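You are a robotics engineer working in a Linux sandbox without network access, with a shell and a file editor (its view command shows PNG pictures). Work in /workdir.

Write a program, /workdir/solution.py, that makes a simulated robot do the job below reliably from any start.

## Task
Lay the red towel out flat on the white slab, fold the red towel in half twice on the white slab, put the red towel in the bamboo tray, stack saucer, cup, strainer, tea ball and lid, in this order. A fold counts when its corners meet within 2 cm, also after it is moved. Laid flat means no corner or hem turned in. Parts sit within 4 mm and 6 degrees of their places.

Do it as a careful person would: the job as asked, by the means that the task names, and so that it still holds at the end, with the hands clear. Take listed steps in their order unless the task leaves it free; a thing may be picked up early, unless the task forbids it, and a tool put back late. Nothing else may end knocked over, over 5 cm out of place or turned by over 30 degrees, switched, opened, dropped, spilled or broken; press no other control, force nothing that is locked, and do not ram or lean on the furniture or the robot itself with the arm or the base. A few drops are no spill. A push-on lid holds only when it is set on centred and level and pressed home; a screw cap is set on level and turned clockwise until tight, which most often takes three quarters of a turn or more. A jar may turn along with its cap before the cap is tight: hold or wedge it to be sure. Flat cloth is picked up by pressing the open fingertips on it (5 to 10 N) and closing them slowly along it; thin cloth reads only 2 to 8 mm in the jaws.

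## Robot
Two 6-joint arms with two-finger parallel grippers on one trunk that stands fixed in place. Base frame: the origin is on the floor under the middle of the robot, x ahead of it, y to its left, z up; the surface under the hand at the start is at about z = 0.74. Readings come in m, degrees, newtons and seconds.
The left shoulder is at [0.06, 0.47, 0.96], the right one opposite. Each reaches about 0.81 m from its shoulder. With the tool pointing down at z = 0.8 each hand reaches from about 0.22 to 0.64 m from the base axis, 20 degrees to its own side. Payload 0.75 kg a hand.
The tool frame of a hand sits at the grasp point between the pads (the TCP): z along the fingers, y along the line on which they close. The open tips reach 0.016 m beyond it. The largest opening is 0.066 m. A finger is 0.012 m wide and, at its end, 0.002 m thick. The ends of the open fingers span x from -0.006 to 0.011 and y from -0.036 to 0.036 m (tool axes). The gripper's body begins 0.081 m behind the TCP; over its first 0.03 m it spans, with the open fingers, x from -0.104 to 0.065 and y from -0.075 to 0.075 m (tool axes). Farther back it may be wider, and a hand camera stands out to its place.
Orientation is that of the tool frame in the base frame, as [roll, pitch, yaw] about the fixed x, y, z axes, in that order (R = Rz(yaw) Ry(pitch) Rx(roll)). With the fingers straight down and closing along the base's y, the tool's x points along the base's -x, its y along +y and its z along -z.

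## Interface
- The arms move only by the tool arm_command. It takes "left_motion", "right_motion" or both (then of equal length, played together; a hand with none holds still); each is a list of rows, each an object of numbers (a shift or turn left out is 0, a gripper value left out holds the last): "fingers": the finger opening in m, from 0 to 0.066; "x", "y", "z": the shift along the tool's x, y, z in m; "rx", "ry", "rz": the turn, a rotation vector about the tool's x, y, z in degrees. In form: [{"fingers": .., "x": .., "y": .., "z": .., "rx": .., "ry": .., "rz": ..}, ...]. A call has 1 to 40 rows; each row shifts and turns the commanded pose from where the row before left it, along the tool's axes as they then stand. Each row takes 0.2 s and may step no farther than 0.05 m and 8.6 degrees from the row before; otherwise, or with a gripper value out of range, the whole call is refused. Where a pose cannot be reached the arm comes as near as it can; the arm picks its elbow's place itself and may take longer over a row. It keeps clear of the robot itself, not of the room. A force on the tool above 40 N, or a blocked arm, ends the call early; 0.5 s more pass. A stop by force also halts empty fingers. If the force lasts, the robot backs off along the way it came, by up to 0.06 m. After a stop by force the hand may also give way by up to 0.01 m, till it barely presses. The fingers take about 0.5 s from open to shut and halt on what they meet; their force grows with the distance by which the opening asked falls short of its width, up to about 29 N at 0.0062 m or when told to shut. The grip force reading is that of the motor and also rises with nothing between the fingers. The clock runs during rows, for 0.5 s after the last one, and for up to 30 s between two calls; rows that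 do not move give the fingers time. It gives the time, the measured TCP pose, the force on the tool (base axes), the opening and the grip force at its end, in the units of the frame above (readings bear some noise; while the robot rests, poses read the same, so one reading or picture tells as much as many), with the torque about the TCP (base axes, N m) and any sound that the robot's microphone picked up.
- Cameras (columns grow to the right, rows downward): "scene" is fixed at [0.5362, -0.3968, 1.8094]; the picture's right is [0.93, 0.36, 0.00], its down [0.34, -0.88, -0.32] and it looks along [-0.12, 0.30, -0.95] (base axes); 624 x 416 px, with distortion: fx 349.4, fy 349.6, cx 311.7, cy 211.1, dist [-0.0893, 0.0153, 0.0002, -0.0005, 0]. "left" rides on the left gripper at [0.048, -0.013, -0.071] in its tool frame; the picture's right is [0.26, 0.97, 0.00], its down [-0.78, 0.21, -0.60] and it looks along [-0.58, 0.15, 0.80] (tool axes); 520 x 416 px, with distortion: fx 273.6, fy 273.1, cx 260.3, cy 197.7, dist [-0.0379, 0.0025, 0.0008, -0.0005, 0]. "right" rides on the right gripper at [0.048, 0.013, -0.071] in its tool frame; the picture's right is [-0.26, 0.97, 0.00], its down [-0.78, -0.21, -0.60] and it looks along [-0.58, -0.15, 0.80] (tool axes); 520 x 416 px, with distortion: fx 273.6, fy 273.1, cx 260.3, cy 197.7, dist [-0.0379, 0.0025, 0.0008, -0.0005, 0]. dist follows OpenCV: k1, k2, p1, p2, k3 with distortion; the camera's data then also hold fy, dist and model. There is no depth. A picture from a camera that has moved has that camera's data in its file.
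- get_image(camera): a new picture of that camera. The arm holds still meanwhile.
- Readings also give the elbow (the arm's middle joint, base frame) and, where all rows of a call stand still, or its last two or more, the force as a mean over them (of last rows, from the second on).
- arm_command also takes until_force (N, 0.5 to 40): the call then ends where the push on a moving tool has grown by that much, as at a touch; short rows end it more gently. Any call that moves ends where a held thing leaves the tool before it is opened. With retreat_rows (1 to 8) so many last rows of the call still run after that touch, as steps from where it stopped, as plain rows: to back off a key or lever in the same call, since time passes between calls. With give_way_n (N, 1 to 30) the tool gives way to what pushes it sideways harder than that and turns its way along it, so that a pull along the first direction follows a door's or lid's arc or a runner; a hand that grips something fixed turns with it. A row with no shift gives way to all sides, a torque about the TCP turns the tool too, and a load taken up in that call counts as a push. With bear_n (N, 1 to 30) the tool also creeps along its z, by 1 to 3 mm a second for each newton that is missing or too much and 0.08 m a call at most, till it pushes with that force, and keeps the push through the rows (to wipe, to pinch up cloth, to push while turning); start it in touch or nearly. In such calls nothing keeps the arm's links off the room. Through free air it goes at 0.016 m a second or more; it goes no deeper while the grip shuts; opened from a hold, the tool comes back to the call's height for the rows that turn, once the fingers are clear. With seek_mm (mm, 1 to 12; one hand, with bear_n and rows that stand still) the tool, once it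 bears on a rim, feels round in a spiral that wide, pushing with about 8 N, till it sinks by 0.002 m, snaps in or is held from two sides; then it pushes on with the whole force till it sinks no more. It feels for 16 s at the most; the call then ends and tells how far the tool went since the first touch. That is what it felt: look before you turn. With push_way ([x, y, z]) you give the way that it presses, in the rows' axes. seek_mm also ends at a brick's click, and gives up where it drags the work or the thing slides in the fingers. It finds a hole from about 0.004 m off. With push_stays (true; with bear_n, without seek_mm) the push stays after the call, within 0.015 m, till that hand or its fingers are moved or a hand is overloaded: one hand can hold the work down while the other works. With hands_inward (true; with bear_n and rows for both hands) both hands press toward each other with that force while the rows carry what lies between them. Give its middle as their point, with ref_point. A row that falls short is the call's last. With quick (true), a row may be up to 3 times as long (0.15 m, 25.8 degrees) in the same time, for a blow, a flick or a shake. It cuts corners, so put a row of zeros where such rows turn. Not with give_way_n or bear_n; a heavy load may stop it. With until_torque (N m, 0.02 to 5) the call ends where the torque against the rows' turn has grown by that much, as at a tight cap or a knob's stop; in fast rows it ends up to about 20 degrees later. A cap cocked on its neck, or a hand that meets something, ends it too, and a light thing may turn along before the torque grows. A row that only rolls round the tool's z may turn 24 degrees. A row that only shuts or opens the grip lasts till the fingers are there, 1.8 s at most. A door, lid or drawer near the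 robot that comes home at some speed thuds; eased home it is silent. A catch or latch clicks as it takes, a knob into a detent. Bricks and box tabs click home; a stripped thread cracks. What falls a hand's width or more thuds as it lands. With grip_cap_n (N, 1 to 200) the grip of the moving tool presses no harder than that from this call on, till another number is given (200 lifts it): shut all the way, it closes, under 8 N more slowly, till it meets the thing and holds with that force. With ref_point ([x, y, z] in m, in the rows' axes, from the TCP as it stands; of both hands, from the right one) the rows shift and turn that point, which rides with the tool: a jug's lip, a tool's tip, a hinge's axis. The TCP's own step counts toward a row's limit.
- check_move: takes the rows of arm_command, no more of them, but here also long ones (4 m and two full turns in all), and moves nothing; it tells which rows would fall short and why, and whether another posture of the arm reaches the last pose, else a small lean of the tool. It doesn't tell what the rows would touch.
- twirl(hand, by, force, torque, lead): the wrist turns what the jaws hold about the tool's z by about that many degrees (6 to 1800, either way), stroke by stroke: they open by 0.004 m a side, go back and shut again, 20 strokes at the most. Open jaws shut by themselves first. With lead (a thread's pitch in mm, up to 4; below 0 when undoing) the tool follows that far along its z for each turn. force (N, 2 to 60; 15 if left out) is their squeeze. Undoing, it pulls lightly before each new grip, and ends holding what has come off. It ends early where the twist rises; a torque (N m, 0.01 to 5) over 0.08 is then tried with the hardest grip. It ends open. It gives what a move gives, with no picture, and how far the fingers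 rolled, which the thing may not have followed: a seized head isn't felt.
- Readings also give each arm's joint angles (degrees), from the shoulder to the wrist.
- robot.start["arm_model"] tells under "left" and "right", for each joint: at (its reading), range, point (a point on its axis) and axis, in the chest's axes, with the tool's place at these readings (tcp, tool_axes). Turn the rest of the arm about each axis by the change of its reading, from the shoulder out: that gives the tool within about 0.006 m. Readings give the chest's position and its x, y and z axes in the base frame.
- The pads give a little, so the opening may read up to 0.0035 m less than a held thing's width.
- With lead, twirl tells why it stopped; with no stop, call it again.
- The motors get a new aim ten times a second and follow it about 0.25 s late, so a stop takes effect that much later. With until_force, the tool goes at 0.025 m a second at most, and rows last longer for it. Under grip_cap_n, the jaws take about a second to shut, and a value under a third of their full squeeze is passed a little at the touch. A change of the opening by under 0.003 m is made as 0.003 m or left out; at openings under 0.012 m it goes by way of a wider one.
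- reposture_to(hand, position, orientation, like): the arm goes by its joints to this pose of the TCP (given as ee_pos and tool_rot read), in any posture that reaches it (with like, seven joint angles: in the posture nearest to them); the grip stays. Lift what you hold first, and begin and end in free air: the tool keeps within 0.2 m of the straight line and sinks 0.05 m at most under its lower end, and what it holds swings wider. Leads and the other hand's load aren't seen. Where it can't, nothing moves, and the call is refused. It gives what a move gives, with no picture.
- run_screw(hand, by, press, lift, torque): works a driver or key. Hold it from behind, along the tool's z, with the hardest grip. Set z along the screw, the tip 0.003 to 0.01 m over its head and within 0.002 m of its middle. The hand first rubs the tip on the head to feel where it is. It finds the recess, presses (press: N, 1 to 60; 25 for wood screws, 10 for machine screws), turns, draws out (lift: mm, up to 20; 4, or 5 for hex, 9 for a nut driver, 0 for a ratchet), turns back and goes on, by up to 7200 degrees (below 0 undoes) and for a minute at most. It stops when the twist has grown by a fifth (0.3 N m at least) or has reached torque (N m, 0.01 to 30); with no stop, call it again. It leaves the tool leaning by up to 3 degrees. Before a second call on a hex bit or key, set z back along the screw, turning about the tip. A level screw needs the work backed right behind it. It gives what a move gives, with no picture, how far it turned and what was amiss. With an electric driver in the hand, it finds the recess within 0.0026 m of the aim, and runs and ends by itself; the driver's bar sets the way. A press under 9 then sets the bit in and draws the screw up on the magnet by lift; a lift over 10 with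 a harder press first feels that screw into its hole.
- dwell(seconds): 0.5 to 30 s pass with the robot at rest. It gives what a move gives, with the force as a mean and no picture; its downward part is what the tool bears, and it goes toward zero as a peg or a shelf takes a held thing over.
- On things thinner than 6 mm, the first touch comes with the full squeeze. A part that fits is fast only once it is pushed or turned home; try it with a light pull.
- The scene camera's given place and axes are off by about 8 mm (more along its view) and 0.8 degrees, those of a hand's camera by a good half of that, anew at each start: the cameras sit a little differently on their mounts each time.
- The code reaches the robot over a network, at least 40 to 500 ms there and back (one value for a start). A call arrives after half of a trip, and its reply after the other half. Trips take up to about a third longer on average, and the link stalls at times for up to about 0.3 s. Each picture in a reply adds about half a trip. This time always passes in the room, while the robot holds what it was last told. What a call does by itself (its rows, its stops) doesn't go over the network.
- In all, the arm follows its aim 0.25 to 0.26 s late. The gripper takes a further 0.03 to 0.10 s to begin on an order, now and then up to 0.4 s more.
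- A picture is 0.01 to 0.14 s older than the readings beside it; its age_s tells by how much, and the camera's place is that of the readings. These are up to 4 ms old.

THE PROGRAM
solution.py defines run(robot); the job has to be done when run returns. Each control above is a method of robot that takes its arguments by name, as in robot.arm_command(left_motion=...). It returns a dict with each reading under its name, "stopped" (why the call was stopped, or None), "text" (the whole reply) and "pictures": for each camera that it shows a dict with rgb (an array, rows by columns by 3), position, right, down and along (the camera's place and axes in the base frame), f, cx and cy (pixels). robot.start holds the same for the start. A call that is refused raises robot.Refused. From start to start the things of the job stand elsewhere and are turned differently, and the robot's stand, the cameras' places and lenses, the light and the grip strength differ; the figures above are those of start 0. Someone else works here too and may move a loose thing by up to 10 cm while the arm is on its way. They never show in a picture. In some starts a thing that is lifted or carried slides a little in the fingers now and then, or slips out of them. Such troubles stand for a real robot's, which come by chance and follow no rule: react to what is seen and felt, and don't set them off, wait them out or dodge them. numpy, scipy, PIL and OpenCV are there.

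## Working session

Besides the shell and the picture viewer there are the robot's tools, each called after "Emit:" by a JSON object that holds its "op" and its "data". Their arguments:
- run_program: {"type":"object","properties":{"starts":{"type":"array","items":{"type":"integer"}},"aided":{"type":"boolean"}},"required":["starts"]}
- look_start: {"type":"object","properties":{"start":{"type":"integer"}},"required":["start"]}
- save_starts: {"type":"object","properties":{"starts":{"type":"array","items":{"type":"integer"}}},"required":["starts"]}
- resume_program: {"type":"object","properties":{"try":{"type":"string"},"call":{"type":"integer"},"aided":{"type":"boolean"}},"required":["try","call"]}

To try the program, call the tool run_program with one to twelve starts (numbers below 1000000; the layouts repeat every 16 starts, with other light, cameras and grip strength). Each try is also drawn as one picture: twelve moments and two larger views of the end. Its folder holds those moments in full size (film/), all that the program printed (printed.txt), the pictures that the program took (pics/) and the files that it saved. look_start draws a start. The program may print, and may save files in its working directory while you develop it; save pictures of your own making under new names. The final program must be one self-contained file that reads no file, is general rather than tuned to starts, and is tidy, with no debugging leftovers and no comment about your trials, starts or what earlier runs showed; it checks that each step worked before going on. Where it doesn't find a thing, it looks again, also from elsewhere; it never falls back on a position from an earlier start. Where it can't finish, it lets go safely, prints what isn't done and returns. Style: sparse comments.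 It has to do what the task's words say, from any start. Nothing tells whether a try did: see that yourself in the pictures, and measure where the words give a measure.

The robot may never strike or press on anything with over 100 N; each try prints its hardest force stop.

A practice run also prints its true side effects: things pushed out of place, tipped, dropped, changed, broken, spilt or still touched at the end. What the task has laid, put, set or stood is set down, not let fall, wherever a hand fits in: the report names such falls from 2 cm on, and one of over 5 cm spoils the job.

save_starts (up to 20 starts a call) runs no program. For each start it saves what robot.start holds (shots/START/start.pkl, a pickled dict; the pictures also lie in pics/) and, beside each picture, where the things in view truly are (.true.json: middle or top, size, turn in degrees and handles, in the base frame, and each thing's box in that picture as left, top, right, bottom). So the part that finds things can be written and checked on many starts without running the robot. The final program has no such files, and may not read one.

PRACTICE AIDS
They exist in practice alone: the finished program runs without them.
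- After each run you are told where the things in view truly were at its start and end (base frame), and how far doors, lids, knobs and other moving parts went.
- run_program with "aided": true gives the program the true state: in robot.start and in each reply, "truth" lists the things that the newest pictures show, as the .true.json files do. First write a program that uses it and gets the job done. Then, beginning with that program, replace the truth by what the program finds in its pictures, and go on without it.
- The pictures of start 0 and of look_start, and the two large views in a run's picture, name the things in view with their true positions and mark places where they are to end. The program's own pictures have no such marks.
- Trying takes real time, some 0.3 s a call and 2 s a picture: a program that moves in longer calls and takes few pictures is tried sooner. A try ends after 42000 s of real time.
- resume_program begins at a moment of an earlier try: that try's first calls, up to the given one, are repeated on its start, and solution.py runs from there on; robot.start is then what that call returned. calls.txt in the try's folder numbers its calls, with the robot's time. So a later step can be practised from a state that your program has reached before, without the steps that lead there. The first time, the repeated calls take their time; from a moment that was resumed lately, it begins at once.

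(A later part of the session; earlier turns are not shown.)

Emit:
{"op": "run_program", "data": {"starts": [92,93,94,95,96,97,98,99,100,101,102,103], "aided": true}}

```text
start 92: the program ran to its end; ended at 1835 s after 969 calls; force stops 0; side effects: none; picture: runs/174_start92/film.png
truly, at the start (base frame, m): red towel middle [0.618, 0.201, 0.761], its own corners [[0.659, 0.314, 0.742], [0.565, 0.208, 0.742], [0.622, 0.094, 0.741], [0.7, 0.2, 0.741]], 23% lying open; white slab top [0.448, 0.08, 0.74], turned -90.0 degrees; towel tray top [0.447, -0.323, 0.746], turned -94.0 degrees; green saucer middle [0.302, 0.358, 0.757], turned 30.0 degrees; green tea cup middle [0.543, 0.446, 0.783], turned 84.0 degrees; tea strainer middle [0.41, 0.458, 0.771], turned 114.0 degrees; pressed tea ball middle [0.546, 0.358, 0.762], turned -81.0 degrees; green cup lid middle [0.697, 0.316, 0.756], turned -29.0 degrees; tea board middle [0.427, 0.386, 0.747], turned -80.0 degrees; bamboo tray middle [0.447, -0.323, 0.751], turned -94.0 degrees
truly, at the end (base frame, m): red towel middle [0.444, -0.325, 0.751], its own corners [[0.358, -0.249, 0.757], [0.369, -0.251, 0.748], [0.363, -0.252, 0.749], [0.348, -0.26, 0.747]], 26% lying open; white slab top [0.448, 0.08, 0.74], turned -90.0 degrees; towel tray top [0.45, -0.325, 0.746], turned -96.0 degrees; green saucer middle [0.302, 0.358, 0.757], turned 30.0 degrees; green tea cup middle [0.302, 0.357, 0.788], turned 59.0 degrees; green cup lid middle [0.302, 0.359, 0.833], turned -24.0 degrees; tea board middle [0.427, 0.386, 0.747], turned -80.0 degrees; bamboo tray middle [0.45, -0.325, 0.751], turned -96.0 degrees
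RESULT t=1652 pairs 14 17 cross 18 6 all 23 [[-98, 67, 17], [-86, 66, 8], [-92, 64, 9], [-107, 55, 7]]
TEA [('1.0', '31'), ('2.2', '14'), ('2.2', '-7'), ('1.0', '31')] 1835.0

start 93: the program ran to its end; ended at 1066 s after 586 calls; force stops 0; side effects: none; picture: runs/174_start93/film.png
truly, at the start (base frame, m): red towel middle [0.619, 0.116, 0.763], its own corners [[0.619, 0.231, 0.741], [0.567, 0.093, 0.742], [0.647, 0.005, 0.741], [0.64, 0.203, 0.741]], 22% lying open; white slab top [0.498, 0.03, 0.74], turned -90.0 degrees; towel tray top [0.5, -0.37, 0.746], turned -73.0 degrees; green saucer middle [0.343, 0.299, 0.757], turned 68.0 degrees; green tea cup middle [0.471, 0.422, 0.783], turned -90.0 degrees; tea strainer middle [0.498, 0.327, 0.771], turned -90.0 degrees; pressed tea ball middle [0.585, 0.327, 0.762], turned -91.0 degrees; green cup lid middle [0.692, 0.299, 0.756], turned 114.0 degrees; tea board middle [0.473, 0.375, 0.747], turned -90.0 degrees
truly, at the end (base frame, m): red towel middle [0.496, -0.372, 0.751], its own corners [[0.385, -0.347, 0.747], [0.384, -0.344, 0.749], [0.393, -0.337, 0.759], [0.406, -0.316, 0.747]], 27% lying open; white slab top [0.498, 0.03, 0.74], turned -90.0 degrees; towel tray top [0.507, -0.371, 0.746], turned -76.0 degrees; green saucer middle [0.343, 0.299, 0.757], turned 68.0 degrees; green tea cup middle [0.344, 0.3, 0.788], turned -114.0 degrees; green cup lid middle [0.342, 0.3, 0.833], turned 115.0 degrees; tea board middle [0.473, 0.375, 0.747], turned -90.0 degrees; bamboo tray middle [0.507, -0.371, 0.751], turned -76.0 degrees
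RESULT t=882 pairs 4 27 cross 37 15 all 37 [[-107, 56, 7], [-107, 59, 9], [-96, 63, 19], [-78, 80, 7]]
TEA [('1.4', '31'), ('1.0', '14'), ('0.0', '-7'), ('1.0', '31')] 1065.1

start 94: the program ran to its end; ended at 2148 s after 1170 calls; force stops 0; side effects: none; picture: runs/174_start94/film.png
truly, at the start (base frame, m): red towel middle [0.556, 0.089, 0.761], its own corners [[0.548, 0.211, 0.742], [0.506, 0.069, 0.741], [0.584, -0.026, 0.741], [0.62, 0.194, 0.741]], 25% lying open; white slab top [0.448, -0.02, 0.74], turned -90.0 degrees; towel tray top [0.449, -0.399, 0.746], turned -77.0 degrees; green saucer middle [0.31, 0.285, 0.757], turned -88.0 degrees; green tea cup middle [0.424, 0.307, 0.783], turned -13.0 degrees; tea strainer middle [0.705, 0.229, 0.761], turned 41.0 degrees; pressed tea ball middle [0.515, 0.273, 0.762], turned -89.0 degrees; green cup lid middle [0.534, 0.367, 0.766], turned 127.0 degrees; tea board middle [0.401, 0.316, 0.747], turned -88.0 degrees
truly, at the end (base frame, m): red towel middle [0.431, -0.413, 0.75], its own corners [[0.333, -0.366, 0.747], [0.335, -0.368, 0.769], [0.328, -0.369, 0.764], [0.326, -0.371, 0.756]], 26% lying open; white slab top [0.448, -0.02, 0.74], turned -90.0 degrees; towel tray top [0.452, -0.4, 0.746], turned -78.0 degrees; green saucer middle [0.31, 0.285, 0.757], turned -88.0 degrees; green tea cup middle [0.424, 0.307, 0.783], turned -13.0 degrees; tea strainer middle [0.705, 0.229, 0.761], turned 41.0 degrees; pressed tea ball middle [0.515, 0.273, 0.762], turned -89.0 degrees; green cup lid middle [0.534, 0.367, 0.766], turned 127.0 degrees; bamboo tray middle [0.452, -0.4, 0.751], turned -78.0 degrees; tea board middle [0.401, 0.316, 0.747], turned -88.0 degrees
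Not done: folding the towel into the tray (it did not come out neatly folded).
RESULT t=2146 pairs 22 8 cross 12 9 all 22 [[-108, 61, 7], [-106, 58, 29], [-113, 59, 24], [-116, 57, 16]]

start 95: the program ran to its end; ended at 1967 s after 1038 calls; force stops 0; side effects: none; picture: runs/174_start95/film.png
truly, at the start (base frame, m): red towel middle [0.603, 0.144, 0.762], its own corners [[0.613, 0.263, 0.742], [0.553, 0.135, 0.741], [0.634, 0.024, 0.741], [0.643, 0.227, 0.741]], 22% lying open; white slab top [0.498, 0.03, 0.74], turned -90.0 degrees; towel tray top [0.483, -0.364, 0.746], turned -106.0 degrees; green saucer middle [0.391, 0.292, 0.757], turned 84.0 degrees; green tea cup middle [0.355, 0.416, 0.783], turned -65.0 degrees; tea strainer middle [0.501, 0.321, 0.771], turned -92.0 degrees; pressed tea ball middle [0.588, 0.318, 0.762], turned -94.0 degrees; green cup lid middle [0.616, 0.409, 0.766], turned 90.0 degrees; tea board middle [0.478, 0.37, 0.747], turned -92.0 degrees; bamboo tray middle [0.483, -0.364, 0.751], turned -106.0 degrees
truly, at the end (base frame, m): red towel middle [0.377, -0.006, 0.744], its own corners [[0.295, -0.219, 0.741], [0.512, 0.066, 0.741], [0.321, 0.235, 0.745], [0.516, -0.095, 0.741]], 56% lying open; white slab top [0.498, 0.03, 0.74], turned -90.0 degrees; towel tray top [0.479, -0.37, 0.746], turned -108.0 degrees; green saucer middle [0.398, 0.294, 0.757], turned 82.0 degrees; green tea cup middle [0.4, 0.294, 0.788], turned -72.0 degrees; tea strainer middle [0.4, 0.295, 0.802], turned -101.0 degrees; green cup lid middle [0.4, 0.295, 0.833], turned 72.0 degrees; bamboo tray middle [0.479, -0.37, 0.751], turned -108.0 degrees; tea board middle [0.478, 0.37, 0.747], turned -92.0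 degrees
Not done: folding the towel into the tray (it did not come out neatly folded).
RESULT t=1728 pairs 358 383 cross 253 255 all 455 [[-225, 89, 1], [-96, 423, 1], [-326, 532, 5], [-47, 269, 1]]
TEA [('2.0', '31'), ('1.0', '14'), ('2.2', '-6'), ('0.0', '31')] 1966.4

start 96: the program ran to its end; ended at 2043 s after 974 calls; force stops 0; side effects: none; picture: runs/174_start96/film.png
truly, at the start (base frame, m): red towel middle [0.526, 0.111, 0.76], its own corners [[0.582, 0.207, 0.742], [0.473, 0.121, 0.741], [0.503, -0.007, 0.741], [0.597, 0.148, 0.744]], 25% lying open; white slab top [0.448, -0.02, 0.74], turned -90.0 degrees; towel tray top [0.464, -0.36, 0.746], turned -104.0 degrees; green saucer middle [0.318, 0.258, 0.757], turned -25.0 degrees; green tea cup middle [0.421, 0.372, 0.783], turned -90.0 degrees; tea strainer middle [0.634, 0.316, 0.761], turned 72.0 degrees; pressed tea ball middle [0.535, 0.277, 0.762], turned -91.0 degrees; green cup lid middle [0.309, 0.372, 0.766], turned 86.0 degrees; tea board middle [0.423, 0.325, 0.747], turned -90.0 degrees; bamboo tray middle [0.464, -0.36, 0.751], turned -104.0 degrees
truly, at the end (base frame, m): red towel middle [0.446, -0.365, 0.75], its own corners [[0.366, -0.283, 0.753], [0.37, -0.279, 0.753], [0.376, -0.279, 0.747], [0.372, -0.284, 0.754]], 27% lying open; white slab top [0.448, -0.02, 0.74], turned -90.0 degrees; towel tray top [0.466, -0.364, 0.746], turned -106.0 degrees; green saucer middle [0.318, 0.258, 0.757], turned -25.0 degrees; green tea cup middle [0.318, 0.258, 0.788], turned -113.0 degrees; green cup lid middle [0.318, 0.257, 0.833], turned 69.0 degrees; bamboo tray middle [0.466, -0.364, 0.751], turned -106.0 degrees; tea board middle [0.423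, 0.325, 0.747], turned -90.0 degrees
RESULT t=1803 pairs 6 9 cross 6 8 all 12 [[-120, 54, 13], [-117, 59, 13], [-111, 60, 7], [-114, 55, 14]]
TEA [('0.0', '31'), ('1.0', '14'), ('5.0', '-7'), ('0.0', '31')] 2042.0

start 97: the program ran to its end; ended at 2119 s after 1162 calls; force stops 0; side effects: towel tray was pushed out of place; picture: runs/174_start97/film.png
truly, at the start (base frame, m): red towel middle [0.51, 0.071, 0.762], its own corners [[0.546, 0.179, 0.742], [0.462, 0.062, 0.741], [0.536, -0.044, 0.741], [0.604, 0.168, 0.741]], 24% lying open; white slab top [0.448, -0.02, 0.74], turned -90.0 degrees; towel tray top [0.408, -0.34, 0.746], turned -89.0 degrees; green saucer middle [0.306, 0.364, 0.757], turned -4.0 degrees; green tea cup middle [0.402, 0.37, 0.783], turned -92.0 degrees; tea strainer middle [0.427, 0.254, 0.771], turned -108.0 degrees; pressed tea ball middle [0.512, 0.27, 0.762], turned -94.0 degrees; green cup lid middle [0.548, 0.386, 0.766], turned 112.0 degrees; tea board middle [0.402, 0.323, 0.747], turned -92.0 degrees; bamboo tray middle [0.408, -0.34, 0.751], turned -89.0 degrees
truly, at the end (base frame, m): red towel middle [0.438, -0.05, 0.742], its own corners [[0.547, -0.249, 0.741], [0.571, 0.141, 0.741], [0.363, 0.139, 0.764], [0.374, -0.233, 0.749]], 86% lying open; white slab top [0.448, -0.02, 0.74], turned -90.0 degrees; towel tray top [0.36, -0.521, 0.746], turned 176.0 degrees; green saucer middle [0.306, 0.364, 0.757], turned -4.0 degrees; green tea cup middle [0.402, 0.37, 0.783], turned -92.0 degrees; tea strainer middle [0.427, 0.254, 0.771], turned -108.0 degrees; pressed tea ball middle [0.512, 0.27, 0.762], turned -94.0 degrees; green cup lid middle [0.548, 0.386, 0.766], turned 112.0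 degrees; tea board middle [0.402, 0.323, 0.747], turned -92.0 degrees; bamboo tray middle [0.36, -0.521, 0.751], turned 176.0 degrees

start 98: the program ran to its end; ended at 2115 s after 1095 calls; force stops 0; side effects: towel tray was pushed out of place; picture: runs/174_start98/film.png
truly, at the start (base frame, m): red towel middle [0.595, 0.174, 0.762], its own corners [[0.614, 0.284, 0.742], [0.545, 0.157, 0.741], [0.584, 0.045, 0.741], [0.68, 0.236, 0.741]], 23% lying open; white slab top [0.448, 0.03, 0.74], turned -90.0 degrees; towel tray top [0.466, -0.365, 0.746], turned -78.0 degrees; green saucer middle [0.314, 0.348, 0.757], turned -168.0 degrees; green tea cup middle [0.676, 0.348, 0.773], turned 108.0 degrees; tea strainer middle [0.435, 0.305, 0.771], turned 163.0 degrees; pressed tea ball middle [0.535, 0.327, 0.762], turned -91.0 degrees; green cup lid middle [0.483, 0.446, 0.766], turned 3.0 degrees; tea board middle [0.423, 0.375, 0.747], turned -90.0 degrees; bamboo tray middle [0.466, -0.365, 0.751], turned -78.0 degrees
truly, at the end (base frame, m): red towel middle [0.434, 0.015, 0.742], its own corners [[0.577, 0.2, 0.741], [0.559, -0.175, 0.741], [0.289, -0.169, 0.741], [0.305, 0.203, 0.743]], 95% lying open; white slab top [0.448, 0.03, 0.74], turned -90.0 degrees; towel tray top [0.366, -0.513, 0.746], turned 176.0 degrees; green saucer middle [0.314, 0.348, 0.757], turned -168.0 degrees; green tea cup middle [0.676, 0.348, 0.773], turned 108.0 degrees; tea strainer middle [0.435, 0.305, 0.771], turned 163.0 degrees; pressed tea ball middle [0.535, 0.327, 0.762], turned -91.0 degrees; green cup lid middle [0.483, 0.446, 0.766], turned 3.0 degrees; tea board middle [0.423, 0.375, 0.747], turned -90.0 degrees

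start 99: the program ran to its end; ended at 1911 s after 1016 calls; force stops 0; side effects: none; picture: runs/174_start99/film.png
truly, at the start (base frame, m): red towel middle [0.507, 0.098, 0.762], its own corners [[0.529, 0.206, 0.741], [0.463, 0.086, 0.741], [0.537, -0.018, 0.741], [0.594, 0.16, 0.741]], 22% lying open; white slab top [0.448, -0.02, 0.74], turned -90.0 degrees; towel tray top [0.44, -0.411, 0.746], turned -95.0 degrees; green saucer middle [0.344, 0.3, 0.757], turned -163.0 degrees; green tea cup middle [0.472, 0.353, 0.783], turned -87.0 degrees; tea strainer middle [0.499, 0.272, 0.771], turned 15.0 degrees; pressed tea ball middle [0.591, 0.264, 0.762], turned -89.0 degrees; green cup lid middle [0.711, 0.282, 0.756], turned -15.0 degrees
truly, at the end (base frame, m): red towel middle [0.427, -0.411, 0.749], its own corners [[0.341, -0.338, 0.757], [0.344, -0.336, 0.747], [0.341, -0.337, 0.748], [0.337, -0.338, 0.751]], 26% lying open; white slab top [0.448, -0.02, 0.74], turned -90.0 degrees; towel tray top [0.448, -0.411, 0.746], turned -98.0 degrees; green saucer middle [0.344, 0.3, 0.757], turned -163.0 degrees; green tea cup middle [0.346, 0.299, 0.788], turned -102.0 degrees; tea strainer middle [0.346, 0.299, 0.802], turned 9.0 degrees; green cup lid middle [0.347, 0.299, 0.833], turned 2.0 degrees; bamboo tray middle [0.448, -0.411, 0.751], turned -98.0 degrees; tea board middle [0.476, 0.307, 0.747], turned -87.0 degrees
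RESULT t=1734 pairs 11 5 cross 7 3 all 11 [[-109, 62, 17], [-107, 64, 7], [-110, 63, 8], [-113, 62, 11]]
TEA [('2.2', '31'), ('0.0', '14'), ('1.0', '-8'), ('1.0', '31')] 1910.8

start 100: the program ran to its end; ended at 1286 s after 770 calls; force stops 0; side effects: none; picture: runs/174_start100/film.png
truly, at the start (base frame, m): red towel middle [0.569, 0.129, 0.764], its own corners [[0.626, 0.22, 0.741], [0.52, 0.125, 0.741], [0.514, 0.022, 0.741], [0.688, 0.154, 0.741]], 22% lying open; white slab top [0.448, 0.03, 0.74], turned -90.0 degrees; towel tray top [0.437, -0.258, 0.746], turned -76.0 degrees; green saucer middle [0.302, 0.361, 0.757], turned 94.0 degrees; green tea cup middle [0.408, 0.405, 0.783], turned -88.0 degrees; tea strainer middle [0.439, 0.311, 0.771], turned -88.0 degrees; pressed tea ball middle [0.526, 0.315, 0.762], turned -89.0 degrees; green cup lid middle [0.678, 0.369, 0.756], turned -109.0 degrees; tea board middle [0.412, 0.358, 0.747], turned -88.0 degrees; bamboo tray middle [0.437, -0.258, 0.751], turned -76.0 degrees
truly, at the end (base frame, m): red towel middle [0.419, -0.277, 0.75], its own corners [[0.316, -0.239, 0.758], [0.314, -0.241, 0.747], [0.316, -0.246, 0.749], [0.313, -0.235, 0.755]], 27% lying open; white slab top [0.448, 0.03, 0.74], turned -90.0 degrees; towel tray top [0.444, -0.266, 0.746], turned -78.0 degrees; green saucer middle [0.302, 0.361, 0.757], turned 94.0 degrees; green tea cup middle [0.303, 0.361, 0.788], turned -104.0 degrees; green cup lid middle [0.302, 0.361, 0.833], turned -132.0 degrees; tea board middle [0.412, 0.358, 0.747], turned -88.0 degrees; bamboo tray middle [0.444, -0.266, 0.751], turned -78.0 degrees
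RESULT t=1106 pairs 11 13 cross 6 6 all 13 [[-115, 51, 18], [-118, 50, 7], [-117, 44, 9], [-117, 56, 15]]
TEA [('1.0', '31'), ('1.0', '14'), ('1.0', '-7'), ('0.0', '31')] 1285.7

start 101: the program ran to its end; ended at 2179 s after 1009 calls; force stops 0; side effects: none; picture: runs/174_start101/film.png
truly, at the start (base frame, m): red towel middle [0.585, 0.047, 0.761], its own corners [[0.565, 0.155, 0.741], [0.541, 0.019, 0.742], [0.63, -0.052, 0.741], [0.652, 0.103, 0.741]], 20% lying open; white slab top [0.498, -0.02, 0.74], turned -90.0 degrees; towel tray top [0.433, -0.326, 0.746], turned -94.0 degrees; green saucer middle [0.365, 0.244, 0.757], turned 48.0 degrees; green tea cup middle [0.52, 0.365, 0.783], turned -104.0 degrees; tea strainer middle [0.504, 0.241, 0.771], turned 36.0 degrees; pressed tea ball middle [0.596, 0.276, 0.762], turned -91.0 degrees; green cup lid middle [0.645, 0.346, 0.763], turned -104.0 degrees; tea board middle [0.484, 0.323, 0.747], turned -90.0 degrees; bamboo tray middle [0.433, -0.326, 0.751], turned -94.0 degrees
truly, at the end (base frame, m): red towel middle [0.387, -0.054, 0.746], its own corners [[0.445, 0.056, 0.744], [0.402, 0.065, 0.747], [0.496, -0.018, 0.741], [0.493, 0.0, 0.741]], 31% lying open; white slab top [0.498, -0.02, 0.74], turned -90.0 degrees; towel tray top [0.438, -0.329, 0.746], turned -96.0 degrees; green saucer middle [0.365, 0.244, 0.757], turned 48.0 degrees; green tea cup middle [0.367, 0.244, 0.788], turned -129.0 degrees; green cup lid middle [0.367, 0.243, 0.833], turned -131.0 degrees; bamboo tray middle [0.438, -0.329, 0.751], turned -96.0 degrees; tea board middle [0.484, 0.323, 0.747], turned -90.0 degrees
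Not done: folding the towel into the tray (it did not come out neatly folded).
RESULT t=1928 pairs 44 18 cross 74 126 all 126 [[-22, 384, 4], [-65, 390, 7], [35, 314, 1], [30, 332, 1]]
TEA [('2.0', '31'), ('0.0', '14'), ('1.0', '-7'), ('1.0', '31')] 2177.8

start 102: the program ran to its end; ended at 962 s after 532 calls; force stops 0; side effects: none; picture: runs/174_start102/film.png
truly, at the start (base frame, m): red towel middle [0.565, 0.076, 0.762], its own corners [[0.61, 0.183, 0.741], [0.508, 0.082, 0.742], [0.561, -0.024, 0.741], [0.677, 0.101, 0.749]], 19% lying open; white slab top [0.498, -0.02, 0.74], turned -90.0 degrees; towel tray top [0.459, -0.415, 0.746], turned -82.0 degrees; green saucer middle [0.325, 0.243, 0.757], turned 113.0 degrees; green tea cup middle [0.451, 0.369, 0.783], turned -90.0 degrees; tea strainer middle [0.469, 0.25, 0.771], turned -160.0 degrees; pressed tea ball middle [0.565, 0.274, 0.762], turned -92.0 degrees; green cup lid middle [0.586, 0.393, 0.766], turned -164.0 degrees; tea board middle [0.453, 0.322, 0.747], turned -90.0 degrees; bamboo tray middle [0.459, -0.415, 0.751], turned -82.0 degrees
truly, at the end (base frame, m): red towel middle [0.455, -0.435, 0.75], its own corners [[0.358, -0.374, 0.755], [0.359, -0.38, 0.747], [0.357, -0.378, 0.749], [0.356, -0.374, 0.749]], 26% lying open; white slab top [0.498, -0.02, 0.74], turned -90.0 degrees; towel tray top [0.462, -0.418, 0.746], turned -86.0 degrees; green saucer middle [0.325, 0.243, 0.757], turned 113.0 degrees; green tea cup middle [0.326, 0.244, 0.788], turned -115.0 degrees; tea strainer middle [0.327, 0.244, 0.802], turned -177.0 degrees; green cup lid middle [0.327, 0.243, 0.833], turned 160.0 degrees; bamboo tray middle [0.462, -0.418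, 0.751], turned -86.0 degrees; tea board middle [0.453, 0.322, 0.747], turned -90.0 degrees
RESULT t=777 pairs 10 4 cross 6 3 all 10 [[-96, 54, 15], [-96, 48, 7], [-98, 50, 9], [-98, 54, 9]]
TEA [('1.4', '31'), ('1.0', '14'), ('0.0', '-8'), ('1.0', '31')] 962.1

start 103: the program ran to its end; ended at 2108 s after 1100 calls; force stops 0; side effects: none; picture: runs/174_start103/film.png
truly, at the start (base frame, m): red towel middle [0.567, 0.102, 0.761], its own corners [[0.609, 0.216, 0.742], [0.519, 0.111, 0.741], [0.555, -0.01, 0.741], [0.668, 0.121, 0.741]], 25% lying open; white slab top [0.448, 0.03, 0.74], turned -90.0 degrees; towel tray top [0.386, -0.347, 0.746], turned -88.0 degrees; green saucer middle [0.681, 0.283, 0.747], turned -93.0 degrees; green tea cup middle [0.311, 0.442, 0.783], turned 166.0 degrees; tea strainer middle [0.433, 0.316, 0.771], turned 85.0 degrees; pressed tea ball middle [0.51, 0.318, 0.762], turned -92.0 degrees; green cup lid middle [0.565, 0.407, 0.762], turned -6.0 degrees; tea board middle [0.398, 0.368, 0.747], turned -91.0 degrees; bamboo tray middle [0.386, -0.347, 0.751], turned -88.0 degrees
truly, at the end (base frame, m): red towel middle [0.375, -0.355, 0.75], its own corners [[0.29, -0.288, 0.747], [0.285, -0.29, 0.758], [0.282, -0.291, 0.753], [0.282, -0.289, 0.748]], 27% lying open; white slab top [0.448, 0.03, 0.74], turned -90.0 degrees; towel tray top [0.389, -0.352, 0.746], turned -91.0 degrees; green saucer middle [0.681, 0.283, 0.747], turned -93.0 degrees; green tea cup middle [0.311, 0.442, 0.783], turned 166.0 degrees; tea strainer middle [0.433, 0.316, 0.771], turned 85.0 degrees; pressed tea ball middle [0.51, 0.318, 0.762], turned -92.0 degrees; green cup lid middle [0.565, 0.407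, 0.762], turned -6.0 degrees; tea board middle [0.398, 0.368, 0.747], turned -91.0 degrees; bamboo tray middle [0.389, -0.352, 0.751], turned -91.0 degrees
RESULT t=2106 pairs 12 5 cross 8 6 all 12 [[-95, 62, 7], [-100, 60, 18], [-103, 59, 13], [-103, 61, 8]]
```

```bash
cd /workdir && cat tl.py && python3 tl.py 174
```

```text
import sys,glob,re
for pat in sys.argv[1:]:
  for f in sorted(glob.glob(f'runs/{pat}*/mine.txt')):
    s=f[5:8]+'s'+f[14:-9]+':'; first=False
    for l in open(f):
        w=l.split()
        if not w: continue
        if w[0]=='hangs': s+=' h'+w[1][2:4]
        elif w[0]=='taut': s+=' T'+w[1][2:4]+'('+','.join(a+':'+b for a,b in re.findall(r'T c(\d) (\d+)',l))+')'; first=True
        elif w[0]=='sheet' and first: s+=' ='+w[1][:4]; first=False
        elif w[0]=='HEM': s+=' s'+w[1]
        elif w[0]=='iron': s+=' i'
        elif w[0]=='shear': s+=' sh'+w[1]
        elif w[0]=='TURN': s+=' TURN'; first=True
        elif w[0]=='FLAT': s+=' FLAT@%d'%float(w[-1])
        elif w[0]=='CHECK': s+=' '+w[1][0]
        elif w[0]=='FOLD':
            m=re.search(r'cross (\d+) (\d+) all (\d+)',l); s+=m and (m[3] if int(m[3])<300 else m[1]+'/'+m[2]) or ''
        elif w[0]=='FAILED': s+=' X:%s@%d\n      '%(re.findall(r"'(\w+) \d+'",l)[-1],float(w[-1]))
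    print(s.rstrip())
174s100: h45 T40(2:11,0:2) h41 T42(2:28,0:2) T33(2:28,3:22) =0.78 s6 s1 i s1 i s1 i i sh-8(-5) sh-5(-3) FLAT@403 T4/12 F134 X:folded@498
       h22 h32 X:end_of@617
       h38 T39(3:1,1:50) h45 T43(3:2,1:6) T33(3:1,2:14) =0.82 s6 s1 i s1 i i sh-1(-4) sh-3(-6) FLAT@958 T6/6 T14 T14
174s101: h38 T43(0:22,2:29) T33(3:39,2:29) =0.84 s6 s6 s1 s3 TURN =0.89 s6 s0 TURN =0.87 s6 s1 s1 i i sh-5(-3) FLAT@703 T7/3 F73 X:folded@828
       h42 T35(2:16,0:49) h40 T42(2:16,0:27) T33(2:15,3:23) =0.72 s6 s6 s0 TURN =0.89 s6 s1 i i sh-2(1) FLAT@1293 T13/2 F46 X:folded@1416
       h39 T40(0:20,2:50) h45 T43(0:20,2:32) T33(0:21,1:21) =0.88 s6 s1 s1 i i sh-1(-1) FLAT@1775 T5/13 F126 X:folded@1896
       X:put_towel_away@1899
174s102: h41 T42(0:27,2:56) T28(3:6,2:56) =0.77 s6 s6 s6 s1 s3 TURN =0.85 s6 s2 s2 s2 TURN =0.92 s6 s1 s1 i i i i sh-3(1) FLAT@618 T5/3 T21 T11
174s103: h45 T43(0:14,2:26) T30(3:20,2:25) =0.92 s3 s2 TURN =0.71 s6 s6 s2 s2 TURN =0.91 s6 i i i sh7(8) sh-0(3) sh-0(3) FLAT@537 T6/4 F101 X:folded@639
       h40 T38(2:36,0:52) h41 T43(2:35,0:11) T31(2:34,3:20) =0.80 s1 s0 s1 s0 i i sh-9(-7) sh-7(-5) FLAT@981 T5/12 F106 X:folded@1084
       h22 h22 h32 X:end_of@1275
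       h41 T33(1:52,0:12) h36 T36(1:51,0:15) h43 T43(2:21,0:16) T35(1:50,0:16) =0.77 s6 s6 s1 s1 i i sh4(4) sh-2(0) FLAT@1664 T14/4 X:second_fold@1734
       TURN =0.79 s6 s2 s2 i s3 i i sh-2(0) FLAT@1949 T2/5 T21 T12
174s92: h45 T42(2:7,0:30) T29(2:6,3:28) =0.83 s1 s1 s0 s2 s2 TURN =0.90 s6 i s1 i i sh0(-0) sh-1(-1) FLAT@464 T3/3 T20 F15 X:folded@611
       h41 T38(0:21,2:49) h44 T43(0:20,2:22) T37(0:32,2:21) =0.29 X:flatten@815
       h40 T33(3:49,1:54) h34 T37(0:38,2:9) h45 T43(0:25,2:9) T31(3:29,2:10) =0.80 s1 s2 s1 s3 TURN =0.87 s6 s2 s0 TURN =0.91 s6 s1 i i sh2(6) sh-3(2) FLAT@1496 T9/5 T29 T22
174s93: h24 h44 T43(2:18,0:15) T32(2:18,3:6) =1.01 i s1 i i sh-4(-3) FLAT@303 T6/9 X:second_fold@383
       TURN =0.88 s6 s1 s1 i s1 i s2 i i sh2(1) sh-3(-1) FLAT@717 T4/10 T48 T37
174s94: h45 T43(0:26,2:39) T31(3:13,2:40) =0.99 s3 TURN =0.90 s6 s2 i i i i sh-6(-5) FLAT@343 T6/10 F20 X:folded@449
       h22 h32 X:end_of@600
       h23 h36 T36(3:20,1:61) h40 T36(3:23,2:30) h34 T36(0:14,2:21) h45 T43(0:14,2:38) T31(0:13,1:27) =0.87 s6 i i i s2 i i i s2 i i i TURN =0.89 s6 s3 TURN =0.86 s6 s2 s2 i i i s2 i i i TURN =0.92 s6 s1 s3 i i sh-4(-1) FLAT@1660 T5/3 F35 X:folded@1764
       h38 T40(2:25,0:40) h45 T43(2:25,0:31) T35(2:25,3:4) =0.98 s1 i i sh-2(-5) FLAT@1994 T10/6 T21 F22 X:folded@2120
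       X:put_towel_away@2123
174s95: h39 T37(2:85,0:22) h45 T43(2:17,0:22) X:facing@186
       =0.46 h45 T40(1:24,3:14) h41 T42(1:30,3:9) X:facing@322
       =1.19 X:ease@336
       h45 T38(2:21,0:33) h42 T40(2:21,0:33) X:facing@494
       =0.59 h45 T42(1:19,3:21) X:facing@573
       =1.15 X:ease@587
       h45 T40(2:19,0:24) h42 T42(2:27,0:23) X:facing@719
       =0.57 h43 T32(1:22,0:21) h38 T41(2:17,0:23) X:facing@854
       =1.14 X:ease@868
       h44 T37(1:51,3:15) h40 T33(1:46,0:40) h39 T36(2:15,0:40) h37 T37(2:15,0:19) X:facing@1103
       =0.49 h42 T42(1:5,3:19) X:facing@1181
       =1.22 X:ease@1195
       h45 T36(2:48,0:25) h42 T38(2:47,0:14) h45 T43(2:19,0:15) X:facing@1384
       =0.58 h38 T29(1:12,0:28) h41 T43(2:22,0:28) X:facing@1549
       =1.18 X:ease@1563
       h37 T32(1:23,0:25) h43 T43(2:20,0:24) X:facing@1693
       X:put_towel_away@1704
174s96: h45 T38(0:21,2:26) h38 T40(0:20,2:24) h38 T43(0:33,2:25) T32(3:32,2:24) =0.78 s6 s3 s3 TURN =0.88 s6 i s2 i i i i sh-3(-4) FLAT@649 T9/5 F158 X:folded@773
       h39 T42(1:24,3:45) T31(1:21,0:29) =0.87 s6 i s1 i i sh-10(-11) sh-4(-7) FLAT@1106 T5/5 F129 X:folded@1249
       h39 T36(0:28,2:46) h39 T43(0:27,2:26) T31(0:27,1:22) =0.92 s1 i i i sh-4(-3) FLAT@1611 T4/8 T19 T12
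174s97: h45 T34(3:27,1:29) h36 T34(0:16,1:28) h38 T34(0:18,1:60) h36 T39(3:15,1:64) T34(0:28,1:64) =0.66 s6 TURN =0.85 s6 s1 s3 i s2 i i sh-15(-12) sh-5(-1) FLAT@551 T8/11 F228 X:folded@660
       h41 T38(2:19,0:53) h45 T42(2:20,0:18) X:draw@822
       =0.41 h39 T36(0:16,2:29) h37 T37(0:32,2:40) h38 T42(0:31,2:7) T31(0:28,1:19) =0.76 s6 s1 s0 TURN =0.87 s6 s1 i i i i sh-7(-8) FLAT@1353 T13/9 F153 X:folded@1447
       h39 T36(2:26,0:58) h42 T43(2:27,0:20) T31(2:27,3:20) =0.81 s6 s1 s6 s2 i s1 i s0 i TURN =0.86 s6 s1 i i i s1 i i i s1 i i i TURN
174s98: h45 T43(2:9,0:28) T32(2:9,3:13) =0.54 X:flatten@161
       h45 T40(2:9,0:18) h41 T41(2:10,0:32) T34(2:10,3:13) =0.44 X:flatten@338
       h45 T42(1:14,3:18) T30(1:14,0:8) =1.05 X:flatten@492
       h43 T34(2:8,3:4) h34 T34(2:7,3:4) h39 T37(2:8,0:5) h38 T38(2:11,0:4) T30(1:24,0:4) =0.39 X:flatten@781
       h40 T34(2:8,0:8) h37 T36(2:23,0:8) h39 T39(2:9,0:23) T34(2:27,3:10) =0.79 s6 s6 s1 s0 TURN =0.90 s6 s1 i i i i sh1(-1) sh-7(-4) FLAT@1276 T8/8 F175/211 X:folded@1404
       h41 T39(0:15,2:51) h45 T43(0:15,2:6) T33(0:15,1:16) =1.16 X:flatten@1585
       h42 T37(3:31,1:6) h36 T34(3:23,1:30) h39 T41(3:23,1:13) T31(0:13,1:13) =0.82 s6 s2 s2 i i i s2 s1 s0 i i i TURN =0.91 s6
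174s99: h32 X:end_of@96
       h39 T38(1:16,3:21) h45 T43(1:17,3:30) T34(2:25,3:32) =0.88 s6 s2 i i sh-1(-4) FLAT@408 T4/5 X:second_fold@479
       TURN =0.58 s6 X:flatten@634
       h37 T33(1:69,3:30) h41 T38(1:63,3:17) h41 T40(1:23,3:17) T32(2:19,3:18) =0.69 s6 s2 s3 s6 s2 i s2 i i sh-1(-0) sh-5(-3) FLAT@1102 T3/4 F118 X:folded@1205
       h27 h44 T42(3:24,1:26) T30(3:18,2:19) =0.94 s1 s1 i s1 i s0 i i sh-1(-0) FLAT@1580 T5/2 T20 T12
```

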